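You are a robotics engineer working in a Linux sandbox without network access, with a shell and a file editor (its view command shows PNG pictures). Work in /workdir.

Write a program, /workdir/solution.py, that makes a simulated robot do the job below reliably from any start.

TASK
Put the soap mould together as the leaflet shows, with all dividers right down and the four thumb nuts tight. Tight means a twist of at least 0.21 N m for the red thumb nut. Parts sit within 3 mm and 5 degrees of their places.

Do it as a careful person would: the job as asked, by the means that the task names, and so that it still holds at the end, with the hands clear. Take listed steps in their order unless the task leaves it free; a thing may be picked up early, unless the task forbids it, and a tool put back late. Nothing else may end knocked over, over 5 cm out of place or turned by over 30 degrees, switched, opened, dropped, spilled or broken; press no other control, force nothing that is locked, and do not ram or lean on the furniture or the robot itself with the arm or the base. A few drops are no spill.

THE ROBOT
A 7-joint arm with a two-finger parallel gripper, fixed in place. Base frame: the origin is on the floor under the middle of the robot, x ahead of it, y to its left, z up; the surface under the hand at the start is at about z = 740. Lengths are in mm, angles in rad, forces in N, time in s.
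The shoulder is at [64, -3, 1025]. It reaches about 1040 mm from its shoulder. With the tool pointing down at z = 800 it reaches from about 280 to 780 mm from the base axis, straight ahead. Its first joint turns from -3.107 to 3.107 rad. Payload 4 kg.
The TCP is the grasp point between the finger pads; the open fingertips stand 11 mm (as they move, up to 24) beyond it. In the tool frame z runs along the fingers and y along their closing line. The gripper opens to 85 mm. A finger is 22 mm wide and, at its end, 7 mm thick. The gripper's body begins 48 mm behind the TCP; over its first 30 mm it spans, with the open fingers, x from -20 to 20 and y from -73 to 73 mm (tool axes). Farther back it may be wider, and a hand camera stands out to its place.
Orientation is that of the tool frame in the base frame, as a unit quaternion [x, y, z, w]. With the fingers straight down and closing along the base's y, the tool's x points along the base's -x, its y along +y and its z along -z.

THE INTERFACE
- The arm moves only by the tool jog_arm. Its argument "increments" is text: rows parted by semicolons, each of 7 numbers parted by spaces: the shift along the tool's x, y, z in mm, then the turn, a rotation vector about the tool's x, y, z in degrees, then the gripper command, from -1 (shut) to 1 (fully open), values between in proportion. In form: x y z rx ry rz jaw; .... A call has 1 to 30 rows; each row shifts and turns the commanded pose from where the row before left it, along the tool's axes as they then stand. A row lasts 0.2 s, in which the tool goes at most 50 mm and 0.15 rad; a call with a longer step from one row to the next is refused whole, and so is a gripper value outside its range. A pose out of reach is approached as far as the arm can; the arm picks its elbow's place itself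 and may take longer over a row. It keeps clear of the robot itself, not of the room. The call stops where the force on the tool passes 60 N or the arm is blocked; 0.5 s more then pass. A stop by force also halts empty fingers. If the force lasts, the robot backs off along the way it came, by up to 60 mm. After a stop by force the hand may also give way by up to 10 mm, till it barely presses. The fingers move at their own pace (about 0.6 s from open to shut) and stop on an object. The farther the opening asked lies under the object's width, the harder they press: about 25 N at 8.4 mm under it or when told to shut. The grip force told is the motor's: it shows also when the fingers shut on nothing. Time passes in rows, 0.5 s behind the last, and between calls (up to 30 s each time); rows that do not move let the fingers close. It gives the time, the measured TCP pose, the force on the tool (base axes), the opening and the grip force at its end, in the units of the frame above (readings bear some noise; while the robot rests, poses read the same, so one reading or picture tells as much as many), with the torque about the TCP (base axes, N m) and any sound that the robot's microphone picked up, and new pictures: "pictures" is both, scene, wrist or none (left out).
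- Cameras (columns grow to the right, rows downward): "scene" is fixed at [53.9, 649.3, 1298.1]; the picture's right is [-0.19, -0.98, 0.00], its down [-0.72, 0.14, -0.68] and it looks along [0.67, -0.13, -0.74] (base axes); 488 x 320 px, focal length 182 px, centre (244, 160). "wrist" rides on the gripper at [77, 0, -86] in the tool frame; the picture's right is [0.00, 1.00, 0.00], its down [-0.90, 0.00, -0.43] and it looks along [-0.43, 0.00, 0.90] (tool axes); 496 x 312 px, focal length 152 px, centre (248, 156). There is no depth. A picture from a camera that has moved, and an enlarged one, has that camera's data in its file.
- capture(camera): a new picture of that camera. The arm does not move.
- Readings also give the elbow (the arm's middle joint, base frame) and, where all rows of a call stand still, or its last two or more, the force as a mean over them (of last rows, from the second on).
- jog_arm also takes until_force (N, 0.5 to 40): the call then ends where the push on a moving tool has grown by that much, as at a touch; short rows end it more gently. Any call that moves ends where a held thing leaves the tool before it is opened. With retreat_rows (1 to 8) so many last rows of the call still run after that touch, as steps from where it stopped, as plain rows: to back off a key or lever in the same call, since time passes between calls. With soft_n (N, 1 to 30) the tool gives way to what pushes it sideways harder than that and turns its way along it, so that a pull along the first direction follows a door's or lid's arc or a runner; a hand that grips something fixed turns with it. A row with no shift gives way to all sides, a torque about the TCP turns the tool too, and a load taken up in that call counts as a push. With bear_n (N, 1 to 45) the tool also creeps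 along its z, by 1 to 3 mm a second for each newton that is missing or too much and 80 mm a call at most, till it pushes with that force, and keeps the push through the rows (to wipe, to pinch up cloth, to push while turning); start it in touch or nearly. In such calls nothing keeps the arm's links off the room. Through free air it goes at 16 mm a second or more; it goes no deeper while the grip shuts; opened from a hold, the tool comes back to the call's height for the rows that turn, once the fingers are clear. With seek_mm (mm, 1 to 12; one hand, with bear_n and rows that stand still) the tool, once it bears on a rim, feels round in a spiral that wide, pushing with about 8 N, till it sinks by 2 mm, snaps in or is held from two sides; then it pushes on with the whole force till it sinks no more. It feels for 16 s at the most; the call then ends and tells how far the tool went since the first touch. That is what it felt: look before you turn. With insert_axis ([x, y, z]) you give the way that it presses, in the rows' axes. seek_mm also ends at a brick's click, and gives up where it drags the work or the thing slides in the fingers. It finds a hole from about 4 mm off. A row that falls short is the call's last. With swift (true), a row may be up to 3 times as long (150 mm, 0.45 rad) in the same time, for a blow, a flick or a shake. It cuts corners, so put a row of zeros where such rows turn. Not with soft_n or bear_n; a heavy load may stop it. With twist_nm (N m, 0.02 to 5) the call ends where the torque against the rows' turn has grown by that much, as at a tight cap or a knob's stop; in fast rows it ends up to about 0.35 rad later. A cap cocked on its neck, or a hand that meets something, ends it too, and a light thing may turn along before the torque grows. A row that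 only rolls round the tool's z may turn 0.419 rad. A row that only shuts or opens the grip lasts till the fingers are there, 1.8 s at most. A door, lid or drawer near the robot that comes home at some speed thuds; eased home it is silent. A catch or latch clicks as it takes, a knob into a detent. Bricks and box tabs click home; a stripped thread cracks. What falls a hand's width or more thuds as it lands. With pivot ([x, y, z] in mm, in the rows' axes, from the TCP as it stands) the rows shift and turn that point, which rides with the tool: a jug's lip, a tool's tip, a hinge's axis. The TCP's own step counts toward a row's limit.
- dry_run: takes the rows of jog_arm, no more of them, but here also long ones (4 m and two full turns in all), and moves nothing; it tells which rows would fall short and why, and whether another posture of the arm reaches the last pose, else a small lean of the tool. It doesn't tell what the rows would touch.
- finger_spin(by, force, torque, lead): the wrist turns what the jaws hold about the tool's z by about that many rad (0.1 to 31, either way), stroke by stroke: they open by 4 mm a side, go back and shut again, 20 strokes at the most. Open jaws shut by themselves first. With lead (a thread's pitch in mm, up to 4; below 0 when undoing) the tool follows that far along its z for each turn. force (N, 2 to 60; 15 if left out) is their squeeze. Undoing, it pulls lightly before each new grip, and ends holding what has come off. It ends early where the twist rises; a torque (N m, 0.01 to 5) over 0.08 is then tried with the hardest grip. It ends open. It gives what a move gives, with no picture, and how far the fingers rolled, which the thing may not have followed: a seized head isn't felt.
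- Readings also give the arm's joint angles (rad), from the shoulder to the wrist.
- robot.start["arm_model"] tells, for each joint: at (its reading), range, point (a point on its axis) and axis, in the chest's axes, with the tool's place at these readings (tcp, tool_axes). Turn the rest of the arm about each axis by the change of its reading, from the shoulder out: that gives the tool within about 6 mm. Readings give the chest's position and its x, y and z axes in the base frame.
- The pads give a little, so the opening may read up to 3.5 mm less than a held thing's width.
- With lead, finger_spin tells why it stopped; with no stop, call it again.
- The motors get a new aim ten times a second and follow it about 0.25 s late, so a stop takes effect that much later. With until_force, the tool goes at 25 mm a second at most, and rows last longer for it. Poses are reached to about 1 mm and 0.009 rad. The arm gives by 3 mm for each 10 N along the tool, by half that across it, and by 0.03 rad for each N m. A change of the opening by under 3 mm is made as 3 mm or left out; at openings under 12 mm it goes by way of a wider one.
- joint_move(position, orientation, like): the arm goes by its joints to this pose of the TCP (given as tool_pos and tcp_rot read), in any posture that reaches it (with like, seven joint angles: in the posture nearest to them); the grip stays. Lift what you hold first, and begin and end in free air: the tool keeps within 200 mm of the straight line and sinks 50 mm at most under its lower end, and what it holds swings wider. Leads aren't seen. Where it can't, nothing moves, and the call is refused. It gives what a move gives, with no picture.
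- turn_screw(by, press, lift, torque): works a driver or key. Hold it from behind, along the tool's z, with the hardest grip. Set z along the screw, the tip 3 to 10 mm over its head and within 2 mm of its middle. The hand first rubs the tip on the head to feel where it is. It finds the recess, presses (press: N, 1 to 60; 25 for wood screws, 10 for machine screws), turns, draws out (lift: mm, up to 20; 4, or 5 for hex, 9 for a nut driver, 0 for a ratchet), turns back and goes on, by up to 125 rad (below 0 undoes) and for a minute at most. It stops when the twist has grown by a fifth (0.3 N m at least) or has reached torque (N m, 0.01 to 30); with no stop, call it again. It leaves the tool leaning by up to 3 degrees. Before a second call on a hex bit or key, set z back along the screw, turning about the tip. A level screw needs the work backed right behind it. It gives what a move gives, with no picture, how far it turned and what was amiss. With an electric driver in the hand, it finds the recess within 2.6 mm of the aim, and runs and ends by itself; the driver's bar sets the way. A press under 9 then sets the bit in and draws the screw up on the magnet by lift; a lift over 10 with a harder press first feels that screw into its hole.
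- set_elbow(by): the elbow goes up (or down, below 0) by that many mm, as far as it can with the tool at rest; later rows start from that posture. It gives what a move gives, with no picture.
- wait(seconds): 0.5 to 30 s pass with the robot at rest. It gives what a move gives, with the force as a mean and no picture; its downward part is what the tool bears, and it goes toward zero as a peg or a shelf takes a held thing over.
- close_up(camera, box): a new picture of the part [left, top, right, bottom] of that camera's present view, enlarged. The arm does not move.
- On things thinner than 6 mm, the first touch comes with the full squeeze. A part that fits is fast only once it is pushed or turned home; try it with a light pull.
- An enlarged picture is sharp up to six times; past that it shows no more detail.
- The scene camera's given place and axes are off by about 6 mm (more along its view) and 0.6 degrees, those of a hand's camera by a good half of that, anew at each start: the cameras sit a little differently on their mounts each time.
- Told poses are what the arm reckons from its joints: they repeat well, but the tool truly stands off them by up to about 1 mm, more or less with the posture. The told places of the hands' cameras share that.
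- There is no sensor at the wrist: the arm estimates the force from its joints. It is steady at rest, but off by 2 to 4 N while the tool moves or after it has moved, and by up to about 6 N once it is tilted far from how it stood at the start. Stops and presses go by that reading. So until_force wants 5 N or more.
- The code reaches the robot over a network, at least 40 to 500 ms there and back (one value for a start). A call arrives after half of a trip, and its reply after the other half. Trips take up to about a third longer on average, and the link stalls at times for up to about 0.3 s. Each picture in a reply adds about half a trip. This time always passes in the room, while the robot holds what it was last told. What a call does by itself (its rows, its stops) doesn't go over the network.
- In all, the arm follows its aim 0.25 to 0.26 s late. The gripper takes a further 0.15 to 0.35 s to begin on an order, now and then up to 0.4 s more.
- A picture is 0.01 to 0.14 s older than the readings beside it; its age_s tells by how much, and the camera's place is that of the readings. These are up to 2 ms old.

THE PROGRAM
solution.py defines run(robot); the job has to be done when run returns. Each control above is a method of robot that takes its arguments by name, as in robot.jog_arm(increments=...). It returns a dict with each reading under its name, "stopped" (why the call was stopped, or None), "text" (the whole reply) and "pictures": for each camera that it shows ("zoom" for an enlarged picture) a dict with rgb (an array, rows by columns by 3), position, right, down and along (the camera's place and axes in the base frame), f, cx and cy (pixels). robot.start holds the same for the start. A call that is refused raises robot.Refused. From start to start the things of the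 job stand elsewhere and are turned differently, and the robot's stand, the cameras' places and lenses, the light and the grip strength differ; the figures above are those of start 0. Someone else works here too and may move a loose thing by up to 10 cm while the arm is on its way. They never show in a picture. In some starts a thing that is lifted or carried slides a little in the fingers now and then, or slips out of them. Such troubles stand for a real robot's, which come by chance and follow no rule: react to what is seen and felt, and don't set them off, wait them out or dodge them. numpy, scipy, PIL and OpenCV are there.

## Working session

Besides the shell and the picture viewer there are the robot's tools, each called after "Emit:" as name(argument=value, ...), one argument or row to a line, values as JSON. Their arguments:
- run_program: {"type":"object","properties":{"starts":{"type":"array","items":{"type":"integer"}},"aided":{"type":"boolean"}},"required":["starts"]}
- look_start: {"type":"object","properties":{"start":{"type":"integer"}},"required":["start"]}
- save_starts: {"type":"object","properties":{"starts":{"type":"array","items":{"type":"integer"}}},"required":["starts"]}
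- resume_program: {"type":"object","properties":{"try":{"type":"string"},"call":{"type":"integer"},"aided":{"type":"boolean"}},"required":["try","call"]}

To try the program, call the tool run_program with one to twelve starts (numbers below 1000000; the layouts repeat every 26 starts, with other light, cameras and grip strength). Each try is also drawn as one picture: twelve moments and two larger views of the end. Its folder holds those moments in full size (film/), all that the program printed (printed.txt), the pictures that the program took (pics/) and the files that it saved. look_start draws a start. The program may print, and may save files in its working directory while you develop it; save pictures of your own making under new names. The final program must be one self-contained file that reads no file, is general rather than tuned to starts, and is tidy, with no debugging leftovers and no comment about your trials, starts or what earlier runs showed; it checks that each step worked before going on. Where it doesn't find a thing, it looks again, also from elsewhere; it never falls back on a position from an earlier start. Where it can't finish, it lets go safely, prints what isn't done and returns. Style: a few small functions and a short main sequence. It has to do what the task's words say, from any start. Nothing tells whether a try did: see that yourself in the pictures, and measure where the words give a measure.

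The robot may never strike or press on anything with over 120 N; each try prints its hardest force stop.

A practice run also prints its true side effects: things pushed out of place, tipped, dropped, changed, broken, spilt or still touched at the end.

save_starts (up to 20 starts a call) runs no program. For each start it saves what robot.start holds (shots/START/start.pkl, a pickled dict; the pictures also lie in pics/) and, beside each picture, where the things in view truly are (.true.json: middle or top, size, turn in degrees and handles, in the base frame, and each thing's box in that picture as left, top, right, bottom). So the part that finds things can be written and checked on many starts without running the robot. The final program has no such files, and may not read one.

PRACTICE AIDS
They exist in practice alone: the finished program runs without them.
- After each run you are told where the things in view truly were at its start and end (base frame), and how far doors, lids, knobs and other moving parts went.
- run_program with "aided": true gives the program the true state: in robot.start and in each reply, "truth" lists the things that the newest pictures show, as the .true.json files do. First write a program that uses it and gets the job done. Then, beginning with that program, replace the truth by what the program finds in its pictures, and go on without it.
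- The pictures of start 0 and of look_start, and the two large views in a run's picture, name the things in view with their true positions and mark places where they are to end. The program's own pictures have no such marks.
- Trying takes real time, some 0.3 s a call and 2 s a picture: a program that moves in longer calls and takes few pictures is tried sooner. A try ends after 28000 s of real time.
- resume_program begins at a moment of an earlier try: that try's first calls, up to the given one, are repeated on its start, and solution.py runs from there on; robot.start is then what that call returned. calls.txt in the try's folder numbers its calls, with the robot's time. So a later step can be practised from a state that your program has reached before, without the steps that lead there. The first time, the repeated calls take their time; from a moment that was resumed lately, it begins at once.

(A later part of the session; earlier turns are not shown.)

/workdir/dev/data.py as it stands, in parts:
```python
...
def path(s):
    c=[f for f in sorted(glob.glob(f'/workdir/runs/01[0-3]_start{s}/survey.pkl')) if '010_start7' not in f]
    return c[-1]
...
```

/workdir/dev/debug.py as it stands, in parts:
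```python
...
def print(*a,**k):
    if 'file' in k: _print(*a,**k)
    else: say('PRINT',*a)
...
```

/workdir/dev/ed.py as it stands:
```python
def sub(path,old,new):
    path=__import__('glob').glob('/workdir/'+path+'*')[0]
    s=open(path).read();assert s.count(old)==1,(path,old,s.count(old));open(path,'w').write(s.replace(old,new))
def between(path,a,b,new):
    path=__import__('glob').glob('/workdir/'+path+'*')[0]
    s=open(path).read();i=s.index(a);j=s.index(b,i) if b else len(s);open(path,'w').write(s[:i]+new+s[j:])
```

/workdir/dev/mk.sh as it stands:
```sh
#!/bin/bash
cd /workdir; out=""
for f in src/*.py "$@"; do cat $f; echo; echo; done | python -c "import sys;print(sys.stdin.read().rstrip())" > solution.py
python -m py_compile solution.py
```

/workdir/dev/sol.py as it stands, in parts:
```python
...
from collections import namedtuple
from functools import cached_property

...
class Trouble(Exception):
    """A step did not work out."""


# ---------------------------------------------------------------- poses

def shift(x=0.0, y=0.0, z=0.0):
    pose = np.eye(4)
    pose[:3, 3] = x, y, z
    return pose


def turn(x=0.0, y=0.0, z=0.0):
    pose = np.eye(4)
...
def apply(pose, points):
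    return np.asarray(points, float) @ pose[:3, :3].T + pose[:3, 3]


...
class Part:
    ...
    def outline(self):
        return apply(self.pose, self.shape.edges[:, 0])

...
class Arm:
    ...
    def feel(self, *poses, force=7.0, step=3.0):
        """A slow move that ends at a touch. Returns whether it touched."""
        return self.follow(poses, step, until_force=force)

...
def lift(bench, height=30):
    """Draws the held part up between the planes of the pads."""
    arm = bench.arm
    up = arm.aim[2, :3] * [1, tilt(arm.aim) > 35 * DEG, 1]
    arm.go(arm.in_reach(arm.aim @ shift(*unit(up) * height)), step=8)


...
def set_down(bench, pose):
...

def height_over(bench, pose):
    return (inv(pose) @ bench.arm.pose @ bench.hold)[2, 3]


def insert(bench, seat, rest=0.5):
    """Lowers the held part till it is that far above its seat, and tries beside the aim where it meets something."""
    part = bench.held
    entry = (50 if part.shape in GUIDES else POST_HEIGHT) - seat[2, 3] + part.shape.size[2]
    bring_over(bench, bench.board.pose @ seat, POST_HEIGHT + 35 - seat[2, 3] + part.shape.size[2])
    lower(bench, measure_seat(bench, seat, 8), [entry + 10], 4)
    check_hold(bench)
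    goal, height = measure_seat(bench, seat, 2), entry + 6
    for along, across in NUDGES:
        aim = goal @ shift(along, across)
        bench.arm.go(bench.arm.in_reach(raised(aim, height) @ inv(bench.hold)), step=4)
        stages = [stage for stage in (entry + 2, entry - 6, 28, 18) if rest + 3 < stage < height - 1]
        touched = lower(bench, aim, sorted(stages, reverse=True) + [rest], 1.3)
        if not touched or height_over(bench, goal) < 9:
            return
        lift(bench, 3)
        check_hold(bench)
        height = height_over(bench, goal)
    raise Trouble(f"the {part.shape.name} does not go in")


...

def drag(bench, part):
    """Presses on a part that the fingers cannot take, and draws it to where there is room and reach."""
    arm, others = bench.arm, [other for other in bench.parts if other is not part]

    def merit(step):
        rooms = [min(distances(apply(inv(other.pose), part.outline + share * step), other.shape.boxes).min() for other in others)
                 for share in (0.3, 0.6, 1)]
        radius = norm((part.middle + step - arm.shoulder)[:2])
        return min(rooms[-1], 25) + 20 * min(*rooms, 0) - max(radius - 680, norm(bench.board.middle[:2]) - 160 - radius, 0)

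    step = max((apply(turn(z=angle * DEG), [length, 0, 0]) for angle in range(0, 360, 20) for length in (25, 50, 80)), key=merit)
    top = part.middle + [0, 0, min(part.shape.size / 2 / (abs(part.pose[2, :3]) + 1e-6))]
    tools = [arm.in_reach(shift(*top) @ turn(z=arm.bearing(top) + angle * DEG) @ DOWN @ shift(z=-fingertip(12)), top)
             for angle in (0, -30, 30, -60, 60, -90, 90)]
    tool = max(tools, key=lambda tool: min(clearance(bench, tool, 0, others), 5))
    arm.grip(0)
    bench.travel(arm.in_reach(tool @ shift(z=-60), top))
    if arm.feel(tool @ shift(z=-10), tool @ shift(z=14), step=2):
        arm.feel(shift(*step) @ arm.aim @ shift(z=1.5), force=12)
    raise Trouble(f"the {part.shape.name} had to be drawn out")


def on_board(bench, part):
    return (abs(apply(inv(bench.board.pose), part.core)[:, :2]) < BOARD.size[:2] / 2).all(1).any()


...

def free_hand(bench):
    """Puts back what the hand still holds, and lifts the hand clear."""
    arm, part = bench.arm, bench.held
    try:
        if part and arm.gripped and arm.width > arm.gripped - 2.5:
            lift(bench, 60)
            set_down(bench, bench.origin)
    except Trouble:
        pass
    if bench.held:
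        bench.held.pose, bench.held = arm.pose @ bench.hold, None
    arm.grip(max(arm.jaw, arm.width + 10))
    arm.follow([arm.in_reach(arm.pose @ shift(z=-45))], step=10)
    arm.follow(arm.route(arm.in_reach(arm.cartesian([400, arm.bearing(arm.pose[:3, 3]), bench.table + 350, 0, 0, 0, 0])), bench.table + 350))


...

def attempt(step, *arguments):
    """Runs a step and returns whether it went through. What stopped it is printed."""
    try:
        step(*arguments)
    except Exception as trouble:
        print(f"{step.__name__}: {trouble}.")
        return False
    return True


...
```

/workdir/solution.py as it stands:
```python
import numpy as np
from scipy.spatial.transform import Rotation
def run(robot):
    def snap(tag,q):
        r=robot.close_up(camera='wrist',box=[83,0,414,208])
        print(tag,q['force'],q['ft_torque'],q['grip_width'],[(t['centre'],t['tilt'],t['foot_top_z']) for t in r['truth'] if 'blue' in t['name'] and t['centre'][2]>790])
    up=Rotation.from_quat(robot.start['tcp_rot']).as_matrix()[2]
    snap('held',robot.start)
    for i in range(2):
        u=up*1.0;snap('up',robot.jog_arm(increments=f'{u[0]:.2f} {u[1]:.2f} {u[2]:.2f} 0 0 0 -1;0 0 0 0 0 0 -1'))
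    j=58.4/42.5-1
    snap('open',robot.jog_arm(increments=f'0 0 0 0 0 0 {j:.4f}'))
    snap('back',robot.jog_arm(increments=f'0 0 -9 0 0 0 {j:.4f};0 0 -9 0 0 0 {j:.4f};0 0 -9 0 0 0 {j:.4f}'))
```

```bash
cd /workdir; cat > /tmp/e.py <<'EOF'
import sys; sys.path.insert(0,'dev')
from ed import *
sub('src/80','''    return (abs(apply(inv(bench.board.pose), part.core)[:, :2]) < BOARD.size[:2] / 2).all(1).any()
''','''    return (abs(apply(inv(bench.board.pose), part.outline)[:, :2]) < BOARD.size[:2] / 2).all(1).any()
''')
sub('src/80','''def height_over(bench, pose):''','''def entry_level(shape):
    """The height above the board at which a part meets its grooves or its posts."""
    return LONG_WALL.size[2] if shape in GUIDES else POST_HEIGHT


def height_over(bench, pose):''')
sub('src/80','''    entry = (50 if part.shape in GUIDES else POST_HEIGHT) - seat[2, 3] + part.shape.size[2]
''','''    entry = entry_level(part.shape) - seat[2, 3] + part.shape.size[2]
''')
sub('src/80','''        arm.feel(shift(*step) @ arm.aim @ shift(z=1.5), force=12)
    raise Trouble(f"the {part.shape.name} had to be drawn out")
''','''        arm.feel(shift(*step) @ arm.aim @ shift(z=1.5), force=12)
''')
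sub('src/80','''        drag(bench, part)
    goal =''','''        drag(bench, part)
        raise Trouble(f"the {shape.name} had to be drawn out first")
    goal =''')
between('src/80','def free_hand(bench):','    if bench.held:\n','''def put_back(bench):
    """Returns the held part to where it was taken, unless it is down among the posts, where it is safest left."""
    part = bench.held
    part.pose = bench.arm.pose @ bench.hold
    if not on_board(bench, part) or part.outline[:, 2].min() > bench.board.pose[2, 3] + entry_level(part.shape) - 5:
        lift(bench, 60)
        set_down(bench, bench.origin)


def free_hand(bench):
    """Lets go of what the hand still holds, and lifts the hand clear."""
    arm = bench.arm
    if bench.held and arm.gripped and arm.width > arm.gripped - 2.5:
        with suppress(Trouble):
            put_back(bench)
''')
sub('src/10','from functools import','from contextlib import suppress\nfrom functools import')
EOF
python /tmp/e.py; dev/mk.sh; python -m pyflakes solution.py 2>/dev/null; grep -n "def put_back" -A28 solution.py; wc solution.py; cat dev/debug.py dev/drop.py
```

```text
1308:def put_back(bench):
1309-    """Returns the held part to where it was taken, unless it is down among the posts, where it is safest left."""
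1310-    part = bench.held
1311-    part.pose = bench.arm.pose @ bench.hold
1312-    if not on_board(bench, part) or part.outline[:, 2].min() > bench.board.pose[2, 3] + entry_level(part.shape) - 5:
1313-        lift(bench, 60)
1314-        set_down(bench, bench.origin)
1315-
1316-
1317-def free_hand(bench):
1318-    """Lets go of what the hand still holds, and lifts the hand clear."""
1319-    arm = bench.arm
1320-    if bench.held and arm.gripped and arm.width > arm.gripped - 2.5:
1321-        with suppress(Trouble):
1322-            put_back(bench)
1323-    if bench.held:
1324-        bench.held.pose, bench.held = arm.pose @ bench.hold, None
1325-    arm.grip(max(arm.jaw, arm.width + 10))
1326-    arm.follow([arm.in_reach(arm.pose @ shift(z=-45))], step=10)
1327-    arm.follow(arm.route(arm.in_reach(arm.cartesian([400, arm.bearing(arm.pose[:3, 3]), bench.table + 350, 0, 0, 0, 0])), bench.table + 350))
1328-
1329-
1330-def look_again(bench, swing):
1331-    """Finds all parts anew after something has slipped, fallen or been moved."""
1332-    spot = np.r_[bench.arm.pose[:2, 3], bench.table + 30]
1333-    free_hand(bench)
1334-    bench.arm.grip(85)
1335-    bench.arm.straighten()
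1336-    views = survey(bench, swing)
 1378  8450 66880 solution.py
import pickle,time,traceback
np.set_printoptions(suppress=True,linewidth=200,precision=2)
U=np.array([1,1,1,DEG,DEG,DEG]);B=[None];T0=time.time();CALLS=[0];NOW=[0];NFIT=[0];TRUTH=[[]];EVENTS=[];QS=[]
LOGFILE=open('log.txt','w',buffering=1);FITS=open('fits.pkl','wb')
def say(*a): print(f'[{NOW[0]:.0f} c{CALLS[0]}]',*a,file=LOGFILE)
def event(*a): say('EVENT',*a);EVENTS.append(f'[{NOW[0]:.0f}] '+' '.join(map(str,a)))
def rec(views): return [dict(call=v.call,pose=v.pose,tool=v.tool,opening=v.opening,focal=v.focal,centre=v.centre) for v in views]
def plist(P): return [(p.shape.name,p.pose) for p in P]
def dump(**k): pickle.dump(k,FITS);FITS.flush();NFIT[0]+=1
def hook(name,owner=None):
    def deco(f):
        orig=getattr(owner,name) if owner else globals()[name]
        def w(*a,**k): return f(orig,*a,**k)
        if owner: setattr(owner,name,w)
        else: globals()[name]=w
    return deco
@hook('tile',Camera)
def _(o,self,box):
    v=o(self,box);v.call=CALLS[0];return v
@hook('fit')
def _(o,group,views,others,span,spread):
    part=group[0];g0=plist(group);p0=part.pose;q=o(group,views,others,span,spread)
    QS.append(q)
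    if np.max(span)>1.6 or q<.3: say('  fit',NFIT[0],part.shape.name,'q%.2f'%q,gap(p0,part.pose)/U,'n',len(views))
    dump(kind='fit',shape=part.shape.name,p0=p0,p1=part.pose,group=g0,views=rec(views),others=plist([x for x in others if x is not part]),span=span,spread=spread,q=q)
    return q
def nearest_truth(part):
    T=[t for t in TRUTH[0] if t['name'].split()[-1]==part.shape.name.split()[-1] and t['name'].split()[0] in part.shape.name+'red']
    return min(T,key=lambda t:norm(part.middle-t['centre'])) if T else None
@hook('check_hold')
def _(o,bench):
    h0=bench.hold;c0=CALLS[0];TRUTH[0]=[]
    try: o(bench)
    finally:
        p=Part(bench.held.shape,bench.arm.pose@bench.hold);t=nearest_truth(p);R=bench.arm.pose[:3,:3];d=gap(h0,bench.hold)/U
        err=(np.array(t['centre'])-p.middle)@R if t else None
        say('  HOLD',NFIT[0],p.shape.name,'changed',d,'true-est',err,t and (t['tilt'],t['foot_top_z']))
        if norm(d[:3])>1.5 or abs(d[4])>1 or (t and norm(err)>2.2): event('hold',p.shape.name,'changed',d[[0,2,4]].round(1),'err',err if err is None else err.round(1))
        dump(kind='hold',call=c0,shape=p.shape.name,h0=h0,h1=bench.hold,views=rec(COLUMN[0]),truth=t,width=bench.arm.width)
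COLUMN=[None]
@hook('centre_column',Camera)
def _(o,self):
    COLUMN[0]=o(self);return COLUMN[0]
@hook('feel',Arm)
def _(o,self,*poses,**k):
    r=o(self,*poses,**k);say('  feel',k,r,'left',(poses[-1][:3,3]-self.pose[:3,3]),(gap(self.pose,poses[-1])/U)[3:],'F',self.reply['force'],'w',self.width);return r
@hook('go',Arm)
def _(o,self,*poses,**k):
    o(self,*poses,**k);g=gap(self.pose,poses[-1])/U
    if norm(g[:3])>3 or norm(g[3:])>2: event('short',g.round(1),self.reply['joint angles'],self.reply['text'][-200:])
@hook('grip',Arm)
def _(o,self,w):
    o(self,w);say('  grip',round(w,1),self.width,self.reply['gripper_force'],'F',self.reply['force'],'J',self.reply['joint angles'],'pred',self.wrist_angles(self.pose))
@hook('plan')
def _(o,bench,part,goals):
    t=time.time();w=o(bench,part,goals)
    say('  plan',part.shape.name,len(goals),'cost %.1f'%w.cost,*([] if w.pose is None else['w',w.width,'open %.0f'%w.opening,(gap(w.pose@DOWN,w.tool)/U).round(),'tilt %.0f'%(tilt(w.tool)/DEG)]),'%.1fs'%(time.time()-t));return w
@hook('review')
def _(o,bench,index,part):
    TRUTH[0]=[]
    try: o(bench,index,part)
    finally:
        t=nearest_truth(part);e=min((gap(bench.board.pose@SEATS[index][1],part.pose@s)/U for s in symmetries(part.shape)),key=norm)
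        say('PLACED',index,part.shape.name,index in bench.seated,e,t and t['foot_top_z'],np.round(QS[-4:],2))
        if index not in bench.seated or norm(e[:3])>2: event('placed',index,part.shape.name,index in bench.seated,e.round(1))
@hook('fit_next')
def _(o,bench,index):
    save_state(bench,index);say('PART',index,SEATS[index][0].name)
    try: o(bench,index)
    except Exception as e:
        event('trouble',index,str(e)[:100]);say(traceback.format_exc()[-600:] if not isinstance(e,Trouble) else [f.name for f in traceback.extract_tb(e.__traceback__) if f.name not in('w','_')]);raise
@hook('search_lost')
def _(o,bench,shape,views):
    T=[t for t in TRUTH[0] if t['name'].split()[-1]==shape.name.split()[-1]];T=list({tuple(t['centre']):t for t in T}.values())
    dump(kind='lost',shape=shape.name,views=rec(views),parts=plist(bench.parts),truth=T,table=bench.table,missing=bench.missing(shape));n=len(bench.loose);i=NFIT[0]-1
    o(bench,shape,views)
    event('lost',i,shape.name,'found',[(p.middle.round(),p.pose[2,:3].round(2),(p.middle-nearest_truth(p)['centre']).round(1) if nearest_truth(p) else None) for p in bench.loose[n:]])
    say('   truth',T)
@hook('survey')
def _(o,bench,*a):
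    TRUTH[0]=[];r=o(bench,*a);say('SURVEY missing',{s.name:bench.missing(s) for s in STANDING if bench.missing(s)});return r
@hook('calibrate')
def _(o,camera,board,views):
    q=o(camera,board,views);say('cal',q,gap(camera.told_mount,camera.mount)/U,board.pose[:3,3]);return q
def watch(robot):
    for name in('jog_arm','finger_spin','joint_move','wait','close_up','capture','set_elbow','dry_run'):
        def w(f=getattr(robot,name),name=name,**k):
            CALLS[0]+=1;r=f(**k);NOW[0]=r.get('time_s',NOW[0])
            if name=='close_up': TRUTH[0]=TRUTH[0]+r.get('truth',[]);return r
            tail=r['text'].split('chest axes')[-1].split('\n',1)[-1].split('truth')[0][:400].replace('\n',' | ')
            if name=='finger_spin': say('  spin',r['tool_pos'],r['ft_torque'],tail)
            elif any(x in r['text'].lower() for x in('thud','click','crack','sound','slid','slip','left the')): event('text',tail[:120])
            elif r['stopped'] and 'as much as was asked' not in r['stopped']: event('stop',r['stopped'][:120])
            return r
        setattr(robot,name,w)
SH={s.name:s for s in(BOARD,LONG_WALL,SHORT_WALL,WHITE,BLUE,BAR,NUT,HOLDER)}
def save_state(b,index):
    st={k:v for k,v in b.arm.robot.start.items() if k!='pictures'};st['pictures']=dict(wrist=b.arm.robot.start['pictures']['wrist'])
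    pickle.dump(dict(index=index,board=b.board.pose,holders=plist(b.holders),loose=plist(b.loose),seated={k:(p.shape.name,p.pose) for k,p in b.seated.items()},mount=b.camera.mount,jaw=b.arm.jaw,start=st,calls=CALLS[0]),open(f'state{CALLS[0]}.pkl','wb'))
def load_state(robot,name):
    d=pickle.load(open(name,'rb'));now=robot.start;robot.start=d['start'];b=Bench(robot);b.arm.read(now);b.arm.resync();mk=lambda L:[Part(SH[n],p) for n,p in L]
    b.board.pose=d['board'];b.holders=mk(d['holders']);b.loose=mk(d['loose']);b.seated={k:mk([v])[0] for k,v in d['seated'].items()};b.camera.mount=d['mount'];b.arm.jaw=d['jaw']
    return b,d['index']
_print=print
def print(*a,**k):
    if 'file' in k: _print(*a,**k)
    else: say('PRINT',*a)
def finish(b):
    _print('\n'.join(e[:170] for e in EVENTS[:14]));_print('seated',sorted(b.seated),'sim',NOW[0],'real',round(time.time()-T0))
def run(robot):
    watch(robot)
    if RESUME: b,first=load_state(robot,RESUME)
    else: b,first=Bench(robot),0
    B[0]=b
    try:
        if not RESUME: prepare(b);survey(b)
        for index in range(first,LAST): fill_seat(b,index)
        PROBE(b)
    except (Trouble,robot.Refused) as e: event('STOPPED',e)
    except Exception: _print(traceback.format_exc()[-700:])
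    free_hand(b);finish(b)
RESUME=None;PROBE=lambda b:0;LAST=14
@hook('drag')
def _(o,bench,part):
    event('drag',part.shape.name,part.middle.round(),part.pose[2,:3].round(2));o(bench,part)
@hook('straighten',Arm)
def _(o,self):
    j=self.reply['joint angles'];a=self.askew;o(self);say('  straighten',j,self.reply['joint angles'])
    if a and CALLS[0]>3: event('askew',j[:3],self.reply['joint angles'][:3])
# stress harness: lets go of parts on the way
DROP=dict(now=None,plan=None,done=set());KINDS=[(0,1,2,3),(4,5),(6,7),(8,9,10),(10,)];SHARE=.85;ROWS=(1,12);LAST=11
@hook('fit_next')
def _(o,bench,index):
    if DROP['plan'] is None:
        rng=np.random.default_rng(int(np.sum(bench.camera.picture['rgb']))+SEED)
        DROP['plan']={int(rng.choice(k)):int(rng.integers(*ROWS)) for k in KINDS if rng.random()<SHARE};say('DROPS',DROP['plan'])
    DROP['index']=index;return o(bench,index)
@hook('insert')
def _(o,bench,*a):
    i=DROP['index']
    if i in DROP['plan'] and i not in DROP['done']: DROP['done'].add(i);DROP['now']=DROP['plan'][i]
    return o(bench,*a)
@hook('send',Arm)
def _(o,self,poses,**k):
    n=DROP['now']
    if n is None: return o(self,poses,**k)
    DROP['now']=None;n=min(n,len(poses)-4);leg=[self.aim]+list(poses[:n+4])
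    rows=[list(gap(a,b)/ROW_UNITS)+[-1 if i<n else (self.gripped+6)/42.5-1] for i,(a,b) in enumerate(zip(leg,leg[1:]))]
    self.read(self.robot.jog_arm(increments=';'.join(' '.join('%.3f'%v for v in r) for r in rows)));self.gripped=0;self.grip(0);self.gripped=30;self.resync()
    raise Trouble('DROPPED at row %d'%n)
def tighten(bench): bench.arm.grip(36)
@hook('review')
def _(o,bench,index,part):
    if part.shape is NUT: bench.loose.remove(part);bench.seated[index]=part
    else: o(bench,index,part)
def fill_seat(bench,index):
    for swing in (0,0,0,14,-14,35,0,0):
        try:
            if bench.unsure: look_again(bench,swing)
            bench.unsure=False;fit_next(bench,index)
        except (Trouble,bench.arm.robot.Refused) as trouble: bench.unsure=True
        if index in bench.seated: return
    raise Trouble('GAVE UP %d'%index)
def finish(b):
    open('events.txt','w').write('\n'.join(EVENTS));_print('seated',sorted(b.seated),'sim',NOW[0],'real',round(time.time()-T0))
SEED=0
```

```bash
cd /workdir; cat > /tmp/e.py <<'EOF'
import sys; sys.path.insert(0,'dev')
from ed import *
sub('src/80','''        with suppress(Trouble):
            put_back(bench)
''','''        attempt(put_back, bench)
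''')
sub('src/10','from contextlib import suppress\n','')
between('src/90','def attempt(','def fill_seat','')
sub('src/10','''    """A step did not work out."""
''','''    """A step did not work out."""


def attempt(step, *arguments):
    """Runs a step and returns whether it went through. What stopped it is printed."""
    try:
        step(*arguments)
    except Exception as trouble:
        print(f"{step.__name__}: {trouble}.")
        return False
    return True
''')
EOF
python /tmp/e.py; dev/mk.sh; tail -32 solution.py; head -36 solution.py; cp solution.py dev/final_a.py
```

```text
    lost = [shape for shape in STANDING if bench.missing(shape)]
    if lost:
        around = spot + np.array(list(itertools.product(range(-150, 151, 30), range(-150, 151, 30), [0])))
        views += views_over(bench, spot + [0, 0, 40], bench.arm.bearing(spot), around, ((-50, -70), (-50, 70), (50, 0)))
    for shape in lost:
        search_lost(bench, shape, views)


# ---------------------------------------------------------------- the job

def fill_seat(bench, index):
    for swing in (0, 0, 0, 14, -14, 35, -35, 0, 0, 14, -14, 0):
        if not bench.unsure or attempt(look_again, bench, swing):
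            bench.unsure = not attempt(fit_next, bench, index)
        if index in bench.seated:
            return
    raise Trouble(f"the {SEATS[index][0].name} could not be fitted")


def assemble(bench):
    prepare(bench)
    survey(bench)
    for index in range(len(SEATS)):
        fill_seat(bench, index)


def run(robot):
    bench = Bench(robot)
    attempt(assemble, bench)
    attempt(free_hand, bench)
    undone = [shape.name for index, (shape, _) in enumerate(SEATS) if index not in bench.seated]
    print(f"Not in place: {', '.join(undone)}." if undone else "The mould is together and its nuts are tight.")
"""Assembles the soap mould: long walls, short walls, white and blue dividers, clamp bars, thumb nuts.

Poses are 4 x 4 matrices in the base frame (mm). A part's frame lies in the middle of its top face,
x along its length and z up; a wall's grooves are on its +y side.
"""
import itertools
from collections import namedtuple
from functools import cached_property

import cv2
import numpy as np
from scipy.ndimage import gaussian_filter1d
from scipy.spatial.transform import Rotation

DEG = np.pi / 180


class Trouble(Exception):
    """A step did not work out."""


def attempt(step, *arguments):
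    """Runs a step and returns whether it went through. What stopped it is printed."""
    try:
        step(*arguments)
    except Exception as trouble:
        print(f"{step.__name__}: {trouble}.")
        return False
    return True


# ---------------------------------------------------------------- poses

def shift(x=0.0, y=0.0, z=0.0):
    pose = np.eye(4)
    pose[:3, 3] = x, y, z
```

Emit:
run_program(
  starts=[208,209,210,211,212,213,214,215,216,217,218,219],
)

```text
start 208: the program ran to its end; ended at 1953 s after 704 calls; force stops 0; side effects: none; picture: runs/037_start208/film.png
truly, at the start (base frame, mm): soap mould board middle [452.0, 327.0, 788.0], turned -44.0 degrees; long mould wall middle [433.0, 632.0, 765.0], turned -67.0 degrees; short mould wall middle [212.0, 521.0, 765.0], turned -51.0 degrees; long mould wall middle [241.0, 597.0, 765.0], turned -48.0 degrees; short mould wall middle [229.0, 438.0, 765.0], turned -53.0 degrees; white divider middle [683.0, 202.0, 772.0], turned -47.0 degrees; blue divider middle [627.0, 151.0, 772.0], turned -47.0 degrees; clamp bar middle [142.0, 403.0, 746.0], turned -53.0 degrees; white divider middle [711.0, 228.0, 772.0], turned -47.0 degrees; blue divider middle [655.0, 177.0, 772.0], turned -47.0 degrees; clamp bar middle [500.0, 81.0, 746.0], turned 31.0 degrees; red thumb nut middle [258.0, 270.0, 748.0], turned 86.0 degrees; red thumb nut middle [343.0, 180.0, 748.0], turned 124.0 degrees; red thumb nut middle [407.0, 171.0, 748.0], turned -39.0 degrees; red thumb nut middle [373.0, 122.0, 748.0], turned 94.0 degrees; divider holder middle [669.0, 189.0, 751.0], turned -47.0 degrees
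truly, at the end (base frame, mm): soap mould board middle [451.0, 326.0, 788.0], turned -44.0 degrees; long mould wall middle [504.0, 382.0, 785.0], turned -43.0 degrees; short mould wall middle [382.0, 393.0, 785.0], turned 47.0 degrees; long mould wall middle [399.0, 271.0, 785.0], turned 136.0 degrees; short mould wall middle [521.0, 260.0, 785.0], turned -133.0 degrees; white divider middle [467.0, 343.0, 784.0], turned 136.0 degrees; blue divider middle [474.0, 306.0, 784.0], turned -133.0 degrees; clamp bar middle [533.0, 249.0, 816.0], turned -134.0 degrees; white divider middle [436.0, 310.0, 784.0], turned -44.0 degrees; blue divider middle [430.0, 348.0, 784.0], turned 47.0 degrees; clamp bar middle [371.0, 404.0, 816.0], turned 46.0 degrees; red thumb nut middle [479.0, 194.0, 830.0], turned 140.0 degrees; red thumb nut middle [585.0, 304.0, 830.0], turned -167.0 degrees; red thumb nut middle [318.0, 349.0, 830.0], turned 150.0 degrees; red thumb nut middle [423.0, 459.0, 830.0], turned -56.0 degrees; divider holder middle [669.0, 189.0, 751.0], turned -47.0 degrees
The mould is together and its nuts are tight.

start 209: the program ran to its end; ended at 2114 s after 762 calls; force stops 0; side effects: none; picture: runs/037_start209/film.png
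truly, at the start (base frame, mm): soap mould board middle [485.0, 324.0, 788.0], turned -51.0 degrees; long mould wall middle [330.0, 626.0, 765.0], turned -54.0 degrees; short mould wall middle [238.0, 504.0, 765.0], turned -52.0 degrees; long mould wall middle [226.0, 613.0, 765.0], turned -57.0 degrees; short mould wall middle [218.0, 458.0, 765.0], turned -50.0 degrees; white divider middle [756.0, 159.0, 772.0], turned -39.0 degrees; blue divider middle [708.0, 100.0, 772.0], turned -39.0 degrees; clamp bar middle [149.0, 388.0, 746.0], turned 99.0 degrees; white divider middle [780.0, 188.0, 772.0], turned -39.0 degrees; blue divider middle [732.0, 129.0, 772.0], turned -39.0 degrees; clamp bar middle [592.0, 40.0, 746.0], turned 164.0 degrees; red thumb nut middle [282.0, 312.0, 748.0], turned -108.0 degrees; red thumb nut middle [295.0, 201.0, 748.0], turned -149.0 degrees; red thumb nut middle [394.0, 172.0, 748.0], turned -57.0 degrees; red thumb nut middle [397.0, 91.0, 748.0], turned 2.0 degrees
truly, at the end (base frame, mm): soap mould board middle [484.0, 324.0, 788.0], turned -51.0 degrees; long mould wall middle [424.0, 276.0, 785.0], turned 129.0 degrees; short mould wall middle [545.0, 250.0, 785.0], turned -141.0 degrees; long mould wall middle [543.0, 372.0, 785.0], turned -51.0 degrees; short mould wall middle [423.0, 398.0, 785.0], turned 39.0 degrees; white divider middle [501.0, 338.0, 784.0], turned 129.0 degrees; blue divider middle [502.0, 301.0, 784.0], turned 39.0 degrees; clamp bar middle [414.0, 411.0, 816.0], turned 39.0 degrees; white divider middle [466.0, 310.0, 784.0], turned 129.0 degrees; blue divider middle [464.0, 348.0, 784.0], turned 39.0 degrees; clamp bar middle [555.0, 237.0, 816.0], turned -141.0 degrees; red thumb nut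 middle [614.0, 285.0, 830.0], turned -142.0 degrees; red thumb nut middle [473.0, 459.0, 830.0], turned -52.0 degrees; red thumb nut middle [354.0, 363.0, 830.0], turned 36.0 degrees; red thumb nut middle [496.0, 189.0, 830.0], turned 23.0 degrees
fit_next: the blue divider has moved in the fingers.
The mould is together and its nuts are tight.

start 210: the program ran to its end; ended at 1837 s after 713 calls; force stops 0; side effects: none; picture: runs/037_start210/film.png
truly, at the start (base frame, mm): soap mould board middle [462.0, 431.0, 788.0], turned -45.0 degrees; long mould wall middle [232.0, 774.0, 765.0], turned -35.0 degrees; short mould wall middle [194.0, 622.0, 765.0], turned -44.0 degrees; long mould wall middle [241.0, 656.0, 765.0], turned -50.0 degrees; short mould wall middle [145.0, 595.0, 765.0], turned -60.0 degrees; white divider middle [726.0, 276.0, 772.0], turned -64.0 degrees; blue divider middle [658.0, 242.0, 772.0], turned -64.0 degrees; clamp bar middle [78.0, 534.0, 746.0], turned -34.0 degrees; white divider middle [760.0, 293.0, 772.0], turned -64.0 degrees; blue divider middle [692.0, 259.0, 772.0], turned -64.0 degrees; clamp bar middle [570.0, 109.0, 746.0], turned -79.0 degrees; red thumb nut middle [292.0, 353.0, 748.0], turned -166.0 degrees; red thumb nut middle [445.0, 251.0, 748.0], turned -139.0 degrees; red thumb nut middle [371.0, 298.0, 748.0], turned 43.0 degrees; red thumb nut middle [406.0, 136.0, 748.0], turned -89.0 degrees
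truly, at the end (base frame, mm): soap mould board middle [462.0, 431.0, 788.0], turned -45.0 degrees; long mould wall middle [516.0, 486.0, 785.0], turned -45.0 degrees; short mould wall middle [530.0, 365.0, 785.0], turned -135.0 degrees; long mould wall middle [407.0, 378.0, 785.0], turned 135.0 degrees; short mould wall middle [394.0, 500.0, 785.0], turned 45.0 degrees; white divider middle [478.0, 448.0, 784.0], turned -45.0 degrees; blue divider middle [484.0, 411.0, 784.0], turned -135.0 degrees; clamp bar middle [541.0, 353.0, 816.0], turned -135.0 degrees; white divider middle [446.0, 416.0, 784.0], turned 135.0 degrees; blue divider middle [441.0, 454.0, 784.0], turned 45.0 degrees; clamp bar middle [383.0, 511.0, 816.0], turned 45.0 degrees; red thumb nut middle [487.0, 298.0, 830.0], turned -107.0 degrees; red thumb nut middle [437.0, 565.0, 830.0], turned -86.0 degrees; red thumb nut middle [595.0, 406.0, 830.0], turned 116.0 degrees; red thumb nut middle [329.0, 457.0, 830.0], turned 32.0 degrees
The mould is together and its nuts are tight.

start 211: the program ran to its end; ended at 2130 s after 755 calls; force stops 0; side effects: none; picture: runs/037_start211/film.png
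truly, at the start (base frame, mm): soap mould board middle [498.0, 341.0, 788.0], turned -41.0 degrees; long mould wall middle [316.0, 706.0, 765.0], turned 145.0 degrees; short mould wall middle [272.0, 506.0, 765.0], turned -38.0 degrees; long mould wall middle [261.0, 590.0, 765.0], turned -40.0 degrees; short mould wall middle [264.0, 459.0, 765.0], turned -47.0 degrees; white divider middle [716.0, 114.0, 772.0], turned -68.0 degrees; blue divider middle [646.0, 86.0, 772.0], turned -68.0 degrees; clamp bar middle [201.0, 376.0, 746.0], turned -50.0 degrees; white divider middle [751.0, 129.0, 772.0], turned -68.0 degrees; blue divider middle [681.0, 100.0, 772.0], turned -68.0 degrees; clamp bar middle [536.0, 26.0, 746.0], turned -64.0 degrees; red thumb nut middle [204.0, 261.0, 748.0], turned -75.0 degrees; red thumb nut middle [362.0, 132.0, 748.0], turned 37.0 degrees; red thumb nut middle [317.0, 247.0, 748.0], turned -73.0 degrees; red thumb nut middle [432.0, 163.0, 748.0], turned 4.0 degrees; divider holder middle [698.0, 107.0, 751.0], turned -68.0 degrees
truly, at the end (base frame, mm): soap mould board middle [498.0, 341.0, 788.0], turned -41.0 degrees; long mould wall middle [548.0, 398.0, 785.0], turned -41.0 degrees; short mould wall middle [425.0, 403.0, 785.0], turned 49.0 degrees; long mould wall middle [447.0, 283.0, 785.0], turned 139.0 degrees; short mould wall middle [570.0, 277.0, 785.0], turned -131.0 degrees; white divider middle [482.0, 323.0, 784.0], turned -41.0 degrees; blue divider middle [519.0, 321.0, 784.0], turned 49.0 degrees; clamp bar middle [413.0, 414.0, 816.0], turned 49.0 degrees; white divider middle [512.0, 357.0, 784.0], turned -41.0 degrees; blue divider middle [474.0, 360.0, 784.0], turned 49.0 degrees; clamp bar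 middle [583.0, 268.0, 816.0], turned -131.0 degrees; red thumb nut middle [532.0, 210.0, 830.0], turned 18.0 degrees; red thumb nut middle [363.0, 357.0, 830.0], turned 147.0 degrees; red thumb nut middle [463.0, 472.0, 830.0], turned 42.0 degrees; red thumb nut middle [632.0, 325.0, 830.0], turned 95.0 degrees; divider holder middle [697.0, 107.0, 751.0], turned -68.0 degrees
fit_next: the clamp bar is not where it was.
The mould is together and its nuts are tight.

start 212: the program ran to its end; ended at 1763 s after 713 calls; force stops 0; side effects: none; picture: runs/037_start212/film.png
truly, at the start (base frame, mm): soap mould board middle [531.0, -180.0, 788.0], turned -94.0 degrees; long mould wall middle [597.0, 190.0, 765.0], turned -85.0 degrees; short mould wall middle [483.0, 78.0, 765.0], turned -89.0 degrees; long mould wall middle [544.0, 200.0, 765.0], turned -90.0 degrees; short mould wall middle [426.0, 109.0, 765.0], turned -88.0 degrees; white divider middle [565.0, -449.0, 772.0], turned -87.0 degrees; blue divider middle [489.0, -452.0, 772.0], turned -87.0 degrees; clamp bar middle [344.0, 134.0, 746.0], turned -112.0 degrees; white divider middle [603.0, -447.0, 772.0], turned -87.0 degrees; blue divider middle [527.0, -451.0, 772.0], turned -87.0 degrees; clamp bar middle [381.0, -495.0, 746.0], turned -114.0 degrees; red thumb nut middle [326.0, -47.0, 748.0], turned 7.0 degrees; red thumb nut middle [302.0, -261.0, 748.0], turned -167.0 degrees; red thumb nut middle [348.0, -166.0, 748.0], turned 75.0 degrees; red thumb nut middle [359.0, -310.0, 748.0], turned -111.0 degrees; divider holder middle [546.0, -450.0, 751.0], turned -87.0 degrees
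truly, at the end (base frame, mm): soap mould board middle [531.0, -179.0, 788.0], turned -94.0 degrees; long mould wall middle [607.0, -186.0, 785.0], turned -94.0 degrees; short mould wall middle [523.0, -276.0, 785.0], turned 175.0 degrees; long mould wall middle [454.0, -173.0, 785.0], turned 85.0 degrees; short mould wall middle [539.0, -84.0, 785.0], turned -5.0 degrees; white divider middle [508.0, -178.0, 784.0], turned 85.0 degrees; blue divider middle [529.0, -210.0, 784.0], turned -5.0 degrees; clamp bar middle [522.0, -291.0, 816.0], turned 176.0 degrees; white divider middle [553.0, -182.0, 784.0], turned -95.0 degrees; blue divider middle [533.0, -150.0, 784.0], turned -5.0 degrees; clamp bar middle [539.0, -68.0, 816.0], turned 176.0 degrees; red thumb nut middle [446.0, -285.0, 830.0], turned -137.0 degrees; red thumb nut middle [598.0, -297.0, 830.0], turned 150.0 degrees; red thumb nut middle [615.0, -73.0, 830.0], turned -57.0 degrees; red thumb nut middle [463.0, -62.0, 830.0], turned -12.0 degrees; divider holder middle [546.0, -450.0, 751.0], turned -87.0 degrees
The mould is together and its nuts are tight.

start 213: the program ran to its end; ended at 1533 s after 1049 calls; force stops 0; side effects: none; picture: runs/037_start213/film.png
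truly, at the start (base frame, mm): soap mould board middle [576.0, 335.0, 788.0], turned -39.0 degrees; long mould wall middle [359.0, 637.0, 765.0], turned -35.0 degrees; short mould wall middle [308.0, 510.0, 765.0], turned -53.0 degrees; long mould wall middle [323.0, 577.0, 765.0], turned -49.0 degrees; short mould wall middle [283.0, 467.0, 765.0], turned -45.0 degrees; white divider middle [794.0, 161.0, 772.0], turned -27.0 degrees; blue divider middle [760.0, 93.0, 772.0], turned -27.0 degrees; clamp bar middle [215.0, 461.0, 746.0], turned -50.0 degrees; white divider middle [811.0, 195.0, 772.0], turned -27.0 degrees; blue divider middle [777.0, 127.0, 772.0], turned -27.0 degrees; clamp bar middle [680.0, -14.0, 746.0], turned -175.0 degrees; red thumb nut middle [347.0, 325.0, 748.0], turned -129.0 degrees; red thumb nut middle [483.0, 203.0, 748.0], turned 133.0 degrees; red thumb nut middle [406.0, 253.0, 748.0], turned 66.0 degrees; red thumb nut middle [451.0, 151.0, 748.0], turned 171.0 degrees
truly, at the end (base frame, mm): soap mould board middle [576.0, 335.0, 788.0], turned -39.0 degrees; long mould wall middle [527.0, 276.0, 785.0], turned 141.0 degrees; short mould wall middle [650.0, 276.0, 785.0], turned -129.0 degrees; long mould wall middle [623.0, 395.0, 785.0], turned -39.0 degrees; short mould wall middle [501.0, 397.0, 785.0], turned 51.0 degrees; white divider middle [590.0, 354.0, 784.0], turned 141.0 degrees; blue divider middle [599.0, 317.0, 784.0], turned 51.0 degrees; clamp bar middle [215.0, 461.0, 746.0], turned -50.0 degrees; white divider middle [562.0, 319.0, 784.0], turned -39.0 degrees; blue divider middle [347.0, 303.0, 742.0], turned 42.0 degrees; clamp bar middle [680.0, -14.0, 746.0], turned -175.0 degrees; red thumb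 nut middle [297.0, 308.0, 748.0], turned -109.0 degrees; red thumb nut middle [483.0, 203.0, 748.0], turned 133.0 degrees; red thumb nut middle [406.0, 253.0, 748.0], turned 66.0 degrees; red thumb nut middle [451.0, 151.0, 748.0], turned 171.0 degrees
fit_next: the part slipped out of the fingers.
fit_next: the part slipped out of the fingers.
fit_next: the fingers missed the blue divider.
fit_next: the fingers missed the blue divider.
fit_next: the fingers missed the blue divider.
fit_next: the fingers missed the blue divider.
fit_next: the fingers missed the blue divider.
fit_next: the fingers missed the blue divider.
assemble: the blue divider could not be fitted.
Not in place: blue divider, clamp bar, clamp bar, thumb nut, thumb nut, thumb nut, thumb nut.

start 214: the program ran to its end; ended at 1865 s after 742 calls; force stops 0; side effects: none; picture: runs/037_start214/film.png
truly, at the start (base frame, mm): soap mould board middle [526.0, -85.0, 788.0], turned -85.0 degrees; long mould wall middle [685.0, 230.0, 765.0], turned -81.0 degrees; short mould wall middle [576.0, 219.0, 765.0], turned -79.0 degrees; long mould wall middle [529.0, 253.0, 765.0], turned -91.0 degrees; short mould wall middle [463.0, 193.0, 765.0], turned -118.0 degrees; white divider middle [499.0, -396.0, 772.0], turned -84.0 degrees; blue divider middle [423.0, -404.0, 772.0], turned -84.0 degrees; clamp bar middle [341.0, 246.0, 746.0], turned -111.0 degrees; white divider middle [536.0, -392.0, 772.0], turned -84.0 degrees; blue divider middle [461.0, -400.0, 772.0], turned -84.0 degrees; clamp bar middle [344.0, -315.0, 746.0], turned -90.0 degrees; red thumb nut middle [272.0, 36.0, 748.0], turned 75.0 degrees; red thumb nut middle [360.0, 52.0, 748.0], turned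 -96.0 degrees; red thumb nut middle [354.0, -169.0, 748.0], turned 89.0 degrees; red thumb nut middle [304.0, -180.0, 748.0], turned -25.0 degrees; divider holder middle [480.0, -398.0, 751.0], turned -84.0 degrees
truly, at the end (base frame, mm): soap mould board middle [526.0, -85.0, 788.0], turned -85.0 degrees; long mould wall middle [450.0, -93.0, 785.0], turned 95.0 degrees; short mould wall middle [518.0, 11.0, 785.0], turned 6.0 degrees; long mould wall middle [603.0, -77.0, 785.0], turned -85.0 degrees; short mould wall middle [537.0, -181.0, 785.0], turned -175.0 degrees; white divider middle [550.0, -83.0, 784.0], turned -84.0 degrees; blue divider middle [524.0, -55.0, 784.0], turned 6.0 degrees; clamp bar middle [516.0, 27.0, 816.0], turned -175.0 degrees; white divider middle [505.0, -87.0, 784.0], turned -84.0 degrees; blue divider middle [530.0, -115.0, 784.0], turned 6.0 degrees; clamp bar middle [537.0, -197.0, 816.0], turned 6.0 degrees; red thumb nut middle [460.0, -204.0, 830.0], turned -116.0 degrees; red thumb nut middle [592.0, 33.0, 830.0], turned -133.0 degrees; red thumb nut middle [613.0, -190.0, 830.0], turned -139.0 degrees; red thumb nut middle [439.0, 19.0, 830.0], turned 121.0 degrees; divider holder middle [479.0, -398.0, 751.0], turned -84.0 degrees
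The mould is together and its nuts are tight.

start 215: the program ran to its end; ended at 1702 s after 742 calls; force stops 0; side effects: none; picture: runs/037_start215/film.png
truly, at the start (base frame, mm): soap mould board middle [576.0, 317.0, 788.0], turned -50.0 degrees; long mould wall middle [458.0, 761.0, 765.0], turned -37.0 degrees; short mould wall middle [300.0, 534.0, 765.0], turned -37.0 degrees; long mould wall middle [345.0, 565.0, 765.0], turned 131.0 degrees; short mould wall middle [286.0, 451.0, 765.0], turned -44.0 degrees; white divider middle [810.0, 144.0, 772.0], turned -52.0 degrees; blue divider middle [750.0, 97.0, 772.0], turned -52.0 degrees; clamp bar middle [261.0, 353.0, 746.0], turned -23.0 degrees; white divider middle [840.0, 167.0, 772.0], turned -52.0 degrees; blue divider middle [780.0, 121.0, 772.0], turned -52.0 degrees; clamp bar middle [679.0, -24.0, 746.0], turned 26.0 degrees; red thumb nut middle [332.0, 234.0, 748.0], turned 90.0 degrees; red thumb nut middle [427.0, 262.0, 748.0], turned -21.0 degrees; red thumb nut middle [377.0, 163.0, 748.0], turned 4.0 degrees; red thumb nut middle [486.0, 166.0, 748.0], turned -106.0 degrees; divider holder middle [795.0, 132.0, 751.0], turned -52.0 degrees
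truly, at the end (base frame, mm): soap mould board middle [576.0, 317.0, 788.0], turned -49.0 degrees; long mould wall middle [636.0, 366.0, 785.0], turned -49.0 degrees; short mould wall middle [639.0, 243.0, 785.0], turned -140.0 degrees; long mould wall middle [519.0, 267.0, 785.0], turned 130.0 degrees; short mould wall middle [515.0, 390.0, 785.0], turned 40.0 degrees; white divider middle [594.0, 331.0, 784.0], turned -50.0 degrees; blue divider middle [597.0, 293.0, 784.0], turned -140.0 degrees; clamp bar middle [504.0, 402.0, 816.0], turned -139.0 degrees; white divider middle [560.0, 302.0, 784.0], turned -50.0 degrees; blue divider middle [557.0, 339.0, 784.0], turned -140.0 degrees; clamp bar middle [649.0, 231.0, 816.0], turned 40.0 degrees; red thumb nut middle [707.0, 281.0, 830.0], turned -77.0 degrees; red thumb nut middle [446.0, 352.0, 830.0], turned 36.0 degrees; red thumb nut middle [562.0, 452.0, 830.0], turned 109.0 degrees; red thumb nut middle [591.0, 182.0, 830.0], turned -38.0 degrees
fit_next: the thumb nut is not where it was.
The mould is together and its nuts are tight.

start 216: the program ran to its end; ended at 1975 s after 715 calls; force stops 0; side effects: none; picture: runs/037_start216/film.png
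truly, at the start (base frame, mm): soap mould board middle [504.0, 295.0, 788.0], turned -46.0 degrees; long mould wall middle [317.0, 607.0, 765.0], turned 128.0 degrees; short mould wall middle [310.0, 463.0, 765.0], turned -37.0 degrees; long mould wall middle [320.0, 521.0, 765.0], turned -47.0 degrees; short mould wall middle [224.0, 456.0, 765.0], turned -49.0 degrees; white divider middle [762.0, 88.0, 772.0], turned -19.0 degrees; blue divider middle [737.0, 16.0, 772.0], turned -19.0 degrees; clamp bar middle [268.0, 323.0, 746.0], turned 139.0 degrees; white divider middle [774.0, 124.0, 772.0], turned -19.0 degrees; blue divider middle [750.0, 52.0, 772.0], turned -19.0 degrees; clamp bar middle [572.0, -4.0, 746.0], turned 115.0 degrees; red thumb nut middle [269.0, 240.0, 748.0], turned -59.0 degrees; red thumb nut middle [361.0, 137.0, 748.0], turned -45.0 degrees; red thumb nut middle [429.0, 75.0, 748.0], turned 117.0 degrees; red thumb nut middle [620.0, 130.0, 748.0], turned -61.0 degrees
truly, at the end (base frame, mm): soap mould board middle [503.0, 295.0, 788.0], turned -46.0 degrees; long mould wall middle [557.0, 348.0, 785.0], turned -46.0 degrees; long mould wall middle [448.0, 241.0, 785.0], turned 134.0 degrees; short mould wall middle [435.0, 363.0, 785.0], turned 44.0 degrees; white divider middle [518.0, 310.0, 784.0], turned -46.0 degrees; blue divider middle [480.0, 316.0, 784.0], turned 44.0 degrees; clamp bar middle [581.0, 215.0, 816.0], turned -136.0 degrees; white divider middle [486.0, 279.0, 784.0], turned 134.0 degrees; blue divider middle [523.0, 272.0, 784.0], turned 44.0 degrees; clamp bar middle [425.0, 375.0, 816.0], turned -136.0 degrees; red thumb nut middle [636.0, 268.0, 830.0], turned 16.0 degrees; red thumb nut middle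 [480.0, 428.0, 830.0], turned 63.0 degrees; red thumb nut middle [527.0, 161.0, 830.0], turned -173.0 degrees; red thumb nut middle [370.0, 321.0, 830.0], turned 38.0 degrees
The mould is together and its nuts are tight.

start 217: the program ran to its end; ended at 1736 s after 710 calls; force stops 0; side effects: none; picture: runs/037_start217/film.png
truly, at the start (base frame, mm): soap mould board middle [458.0, 480.0, 788.0], turned -45.0 degrees; long mould wall middle [285.0, 756.0, 765.0], turned -47.0 degrees; short mould wall middle [233.0, 613.0, 765.0], turned -39.0 degrees; long mould wall middle [224.0, 728.0, 765.0], turned -51.0 degrees; short mould wall middle [187.0, 552.0, 765.0], turned -47.0 degrees; white divider middle [711.0, 280.0, 772.0], turned -37.0 degrees; blue divider middle [666.0, 220.0, 772.0], turned -37.0 degrees; clamp bar middle [148.0, 505.0, 746.0], turned 134.0 degrees; white divider middle [734.0, 311.0, 772.0], turned -37.0 degrees; blue divider middle [688.0, 250.0, 772.0], turned -37.0 degrees; clamp bar middle [508.0, 127.0, 746.0], turned 176.0 degrees; red thumb nut middle [241.0, 344.0, 748.0], turned 59.0 degrees; red thumb nut middle [324.0, 333.0, 748.0], turned -62.0 degrees; red thumb nut middle [298.0, 265.0, 748.0], turned -20.0 degrees; red thumb nut middle [366.0, 228.0, 748.0], turned 138.0 degrees
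truly, at the end (base frame, mm): soap mould board middle [456.0, 480.0, 788.0], turned -45.0 degrees; long mould wall middle [509.0, 535.0, 785.0], turned -44.0 degrees; short mould wall middle [387.0, 547.0, 785.0], turned 46.0 degrees; long mould wall middle [402.0, 425.0, 785.0], turned 136.0 degrees; short mould wall middle [525.0, 413.0, 785.0], turned -134.0 degrees; white divider middle [471.0, 496.0, 784.0], turned -44.0 degrees; blue divider middle [477.0, 459.0, 784.0], turned 46.0 degrees; clamp bar middle [376.0, 559.0, 816.0], turned 46.0 degrees; white divider middle [440.0, 464.0, 784.0], turned 136.0 degrees; blue divider middle [434.0, 501.0, 784.0], turned -134.0 degrees; clamp bar middle [536.0, 402.0, 816.0], turned -135.0 degrees; red thumb nut middle [589.0, 456.0, 830.0], turned 169.0 degrees; red thumb nut middle [482.0, 347.0, 830.0], turned -142.0 degrees; red thumb nut middle [430.0, 613.0, 830.0], turned -143.0 degrees; red thumb nut middle [322.0, 504.0, 830.0], turned -130.0 degrees
The mould is together and its nuts are tight.

start 218: the program ran to its end; ended at 1682 s after 727 calls; force stops 0; side effects: none; picture: runs/037_start218/film.png
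truly, at the start (base frame, mm): soap mould board middle [522.0, 386.0, 788.0], turned -45.0 degrees; long mould wall middle [405.0, 688.0, 765.0], turned -48.0 degrees; short mould wall middle [255.0, 580.0, 765.0], turned -57.0 degrees; long mould wall middle [317.0, 611.0, 765.0], turned -37.0 degrees; short mould wall middle [241.0, 439.0, 765.0], turned -41.0 degrees; white divider middle [780.0, 155.0, 772.0], turned -50.0 degrees; blue divider middle [722.0, 107.0, 772.0], turned -50.0 degrees; clamp bar middle [161.0, 418.0, 746.0], turned -39.0 degrees; white divider middle [810.0, 180.0, 772.0], turned -50.0 degrees; blue divider middle [751.0, 131.0, 772.0], turned -50.0 degrees; clamp bar middle [565.0, 96.0, 746.0], turned -38.0 degrees; red thumb nut middle [364.0, 306.0, 748.0], turned 158.0 degrees; red thumb nut middle [340.0, 232.0, 748.0], turned 93.0 degrees; red thumb nut middle [406.0, 273.0, 748.0], turned 106.0 degrees; red thumb nut middle [422.0, 167.0, 748.0], turned 4.0 degrees
truly, at the end (base frame, mm): soap mould board middle [522.0, 386.0, 788.0], turned -45.0 degrees; long mould wall middle [577.0, 440.0, 785.0], turned -45.0 degrees; short mould wall middle [455.0, 455.0, 785.0], turned 45.0 degrees; long mould wall middle [468.0, 332.0, 785.0], turned 135.0 degrees; short mould wall middle [590.0, 318.0, 785.0], turned -135.0 degrees; white divider middle [539.0, 402.0, 784.0], turned -45.0 degrees; blue divider middle [544.0, 365.0, 784.0], turned -135.0 degrees; clamp bar middle [601.0, 306.0, 816.0], turned -135.0 degrees; white divider middle [507.0, 370.0, 784.0], turned 135.0 degrees; blue divider middle [503.0, 408.0, 784.0], turned 45.0 degrees; clamp bar middle [443.0, 466.0, 816.0], turned 45.0 degrees; red thumb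 nut middle [655.0, 360.0, 830.0], turned -127.0 degrees; red thumb nut middle [547.0, 252.0, 830.0], turned 150.0 degrees; red thumb nut middle [389.0, 411.0, 830.0], turned -144.0 degrees; red thumb nut middle [497.0, 519.0, 830.0], turned -138.0 degrees
The mould is together and its nuts are tight.

start 219: the program ran to its end; ended at 2049 s after 843 calls; force stops 0; side effects: none; picture: runs/037_start219/film.png
truly, at the start (base frame, mm): soap mould board middle [466.0, 361.0, 788.0], turned -35.0 degrees; long mould wall middle [264.0, 672.0, 765.0], turned -48.0 degrees; short mould wall middle [249.0, 520.0, 765.0], turned -46.0 degrees; long mould wall middle [245.0, 589.0, 765.0], turned -39.0 degrees; short mould wall middle [157.0, 491.0, 765.0], turned -39.0 degrees; white divider middle [690.0, 140.0, 772.0], turned -74.0 degrees; blue divider middle [617.0, 119.0, 772.0], turned -74.0 degrees; clamp bar middle [184.0, 380.0, 746.0], turned -40.0 degrees; white divider middle [726.0, 151.0, 772.0], turned -74.0 degrees; blue divider middle [653.0, 130.0, 772.0], turned -74.0 degrees; clamp bar middle [829.0, 264.0, 746.0], turned -48.0 degrees; red thumb nut middle [230.0, 244.0, 748.0], turned -100.0 degrees; red thumb nut middle [335.0, 257.0, 748.0], turned 19.0 degrees; red thumb nut middle [312.0, 203.0, 748.0], turned 93.0 degrees; red thumb nut middle [477.0, 121.0, 748.0], turned 159.0 degrees; divider holder middle [671.0, 135.0, 751.0], turned -74.0 degrees
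truly, at the end (base frame, mm): soap mould board middle [466.0, 360.0, 788.0], turned -35.0 degrees; long mould wall middle [423.0, 297.0, 785.0], turned 146.0 degrees; short mould wall middle [546.0, 306.0, 785.0], turned -125.0 degrees; long mould wall middle [510.0, 423.0, 785.0], turned -35.0 degrees; short mould wall middle [389.0, 416.0, 785.0], turned 55.0 degrees; white divider middle [454.0, 342.0, 784.0], turned 145.0 degrees; blue divider middle [443.0, 378.0, 784.0], turned 55.0 degrees; clamp bar middle [559.0, 297.0, 816.0], turned 55.0 degrees; white divider middle [480.0, 379.0, 784.0], turned 145.0 degrees; blue divider middle [491.0, 343.0, 784.0], turned -125.0 degrees; clamp bar middle [374.0, 425.0, 816.0], turned 55.0 degrees; red thumb nut middle [602.0, 359.0, 830.0], turned -21.0 degrees; red thumb nut middle [515.0, 234.0, 830.0], turned 179.0 degrees; red thumb nut middle [418.0, 487.0, 830.0], turned -166.0 degrees; red thumb nut middle [331.0, 361.0, 830.0], turned -151.0 degrees; divider holder middle [672.0, 135.0, 751.0], turned -74.0 degrees
fit_next: the part slipped out of the fingers.
fit_next: the thumb nut is not where it was.
The mould is together and its nuts are tight.
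```

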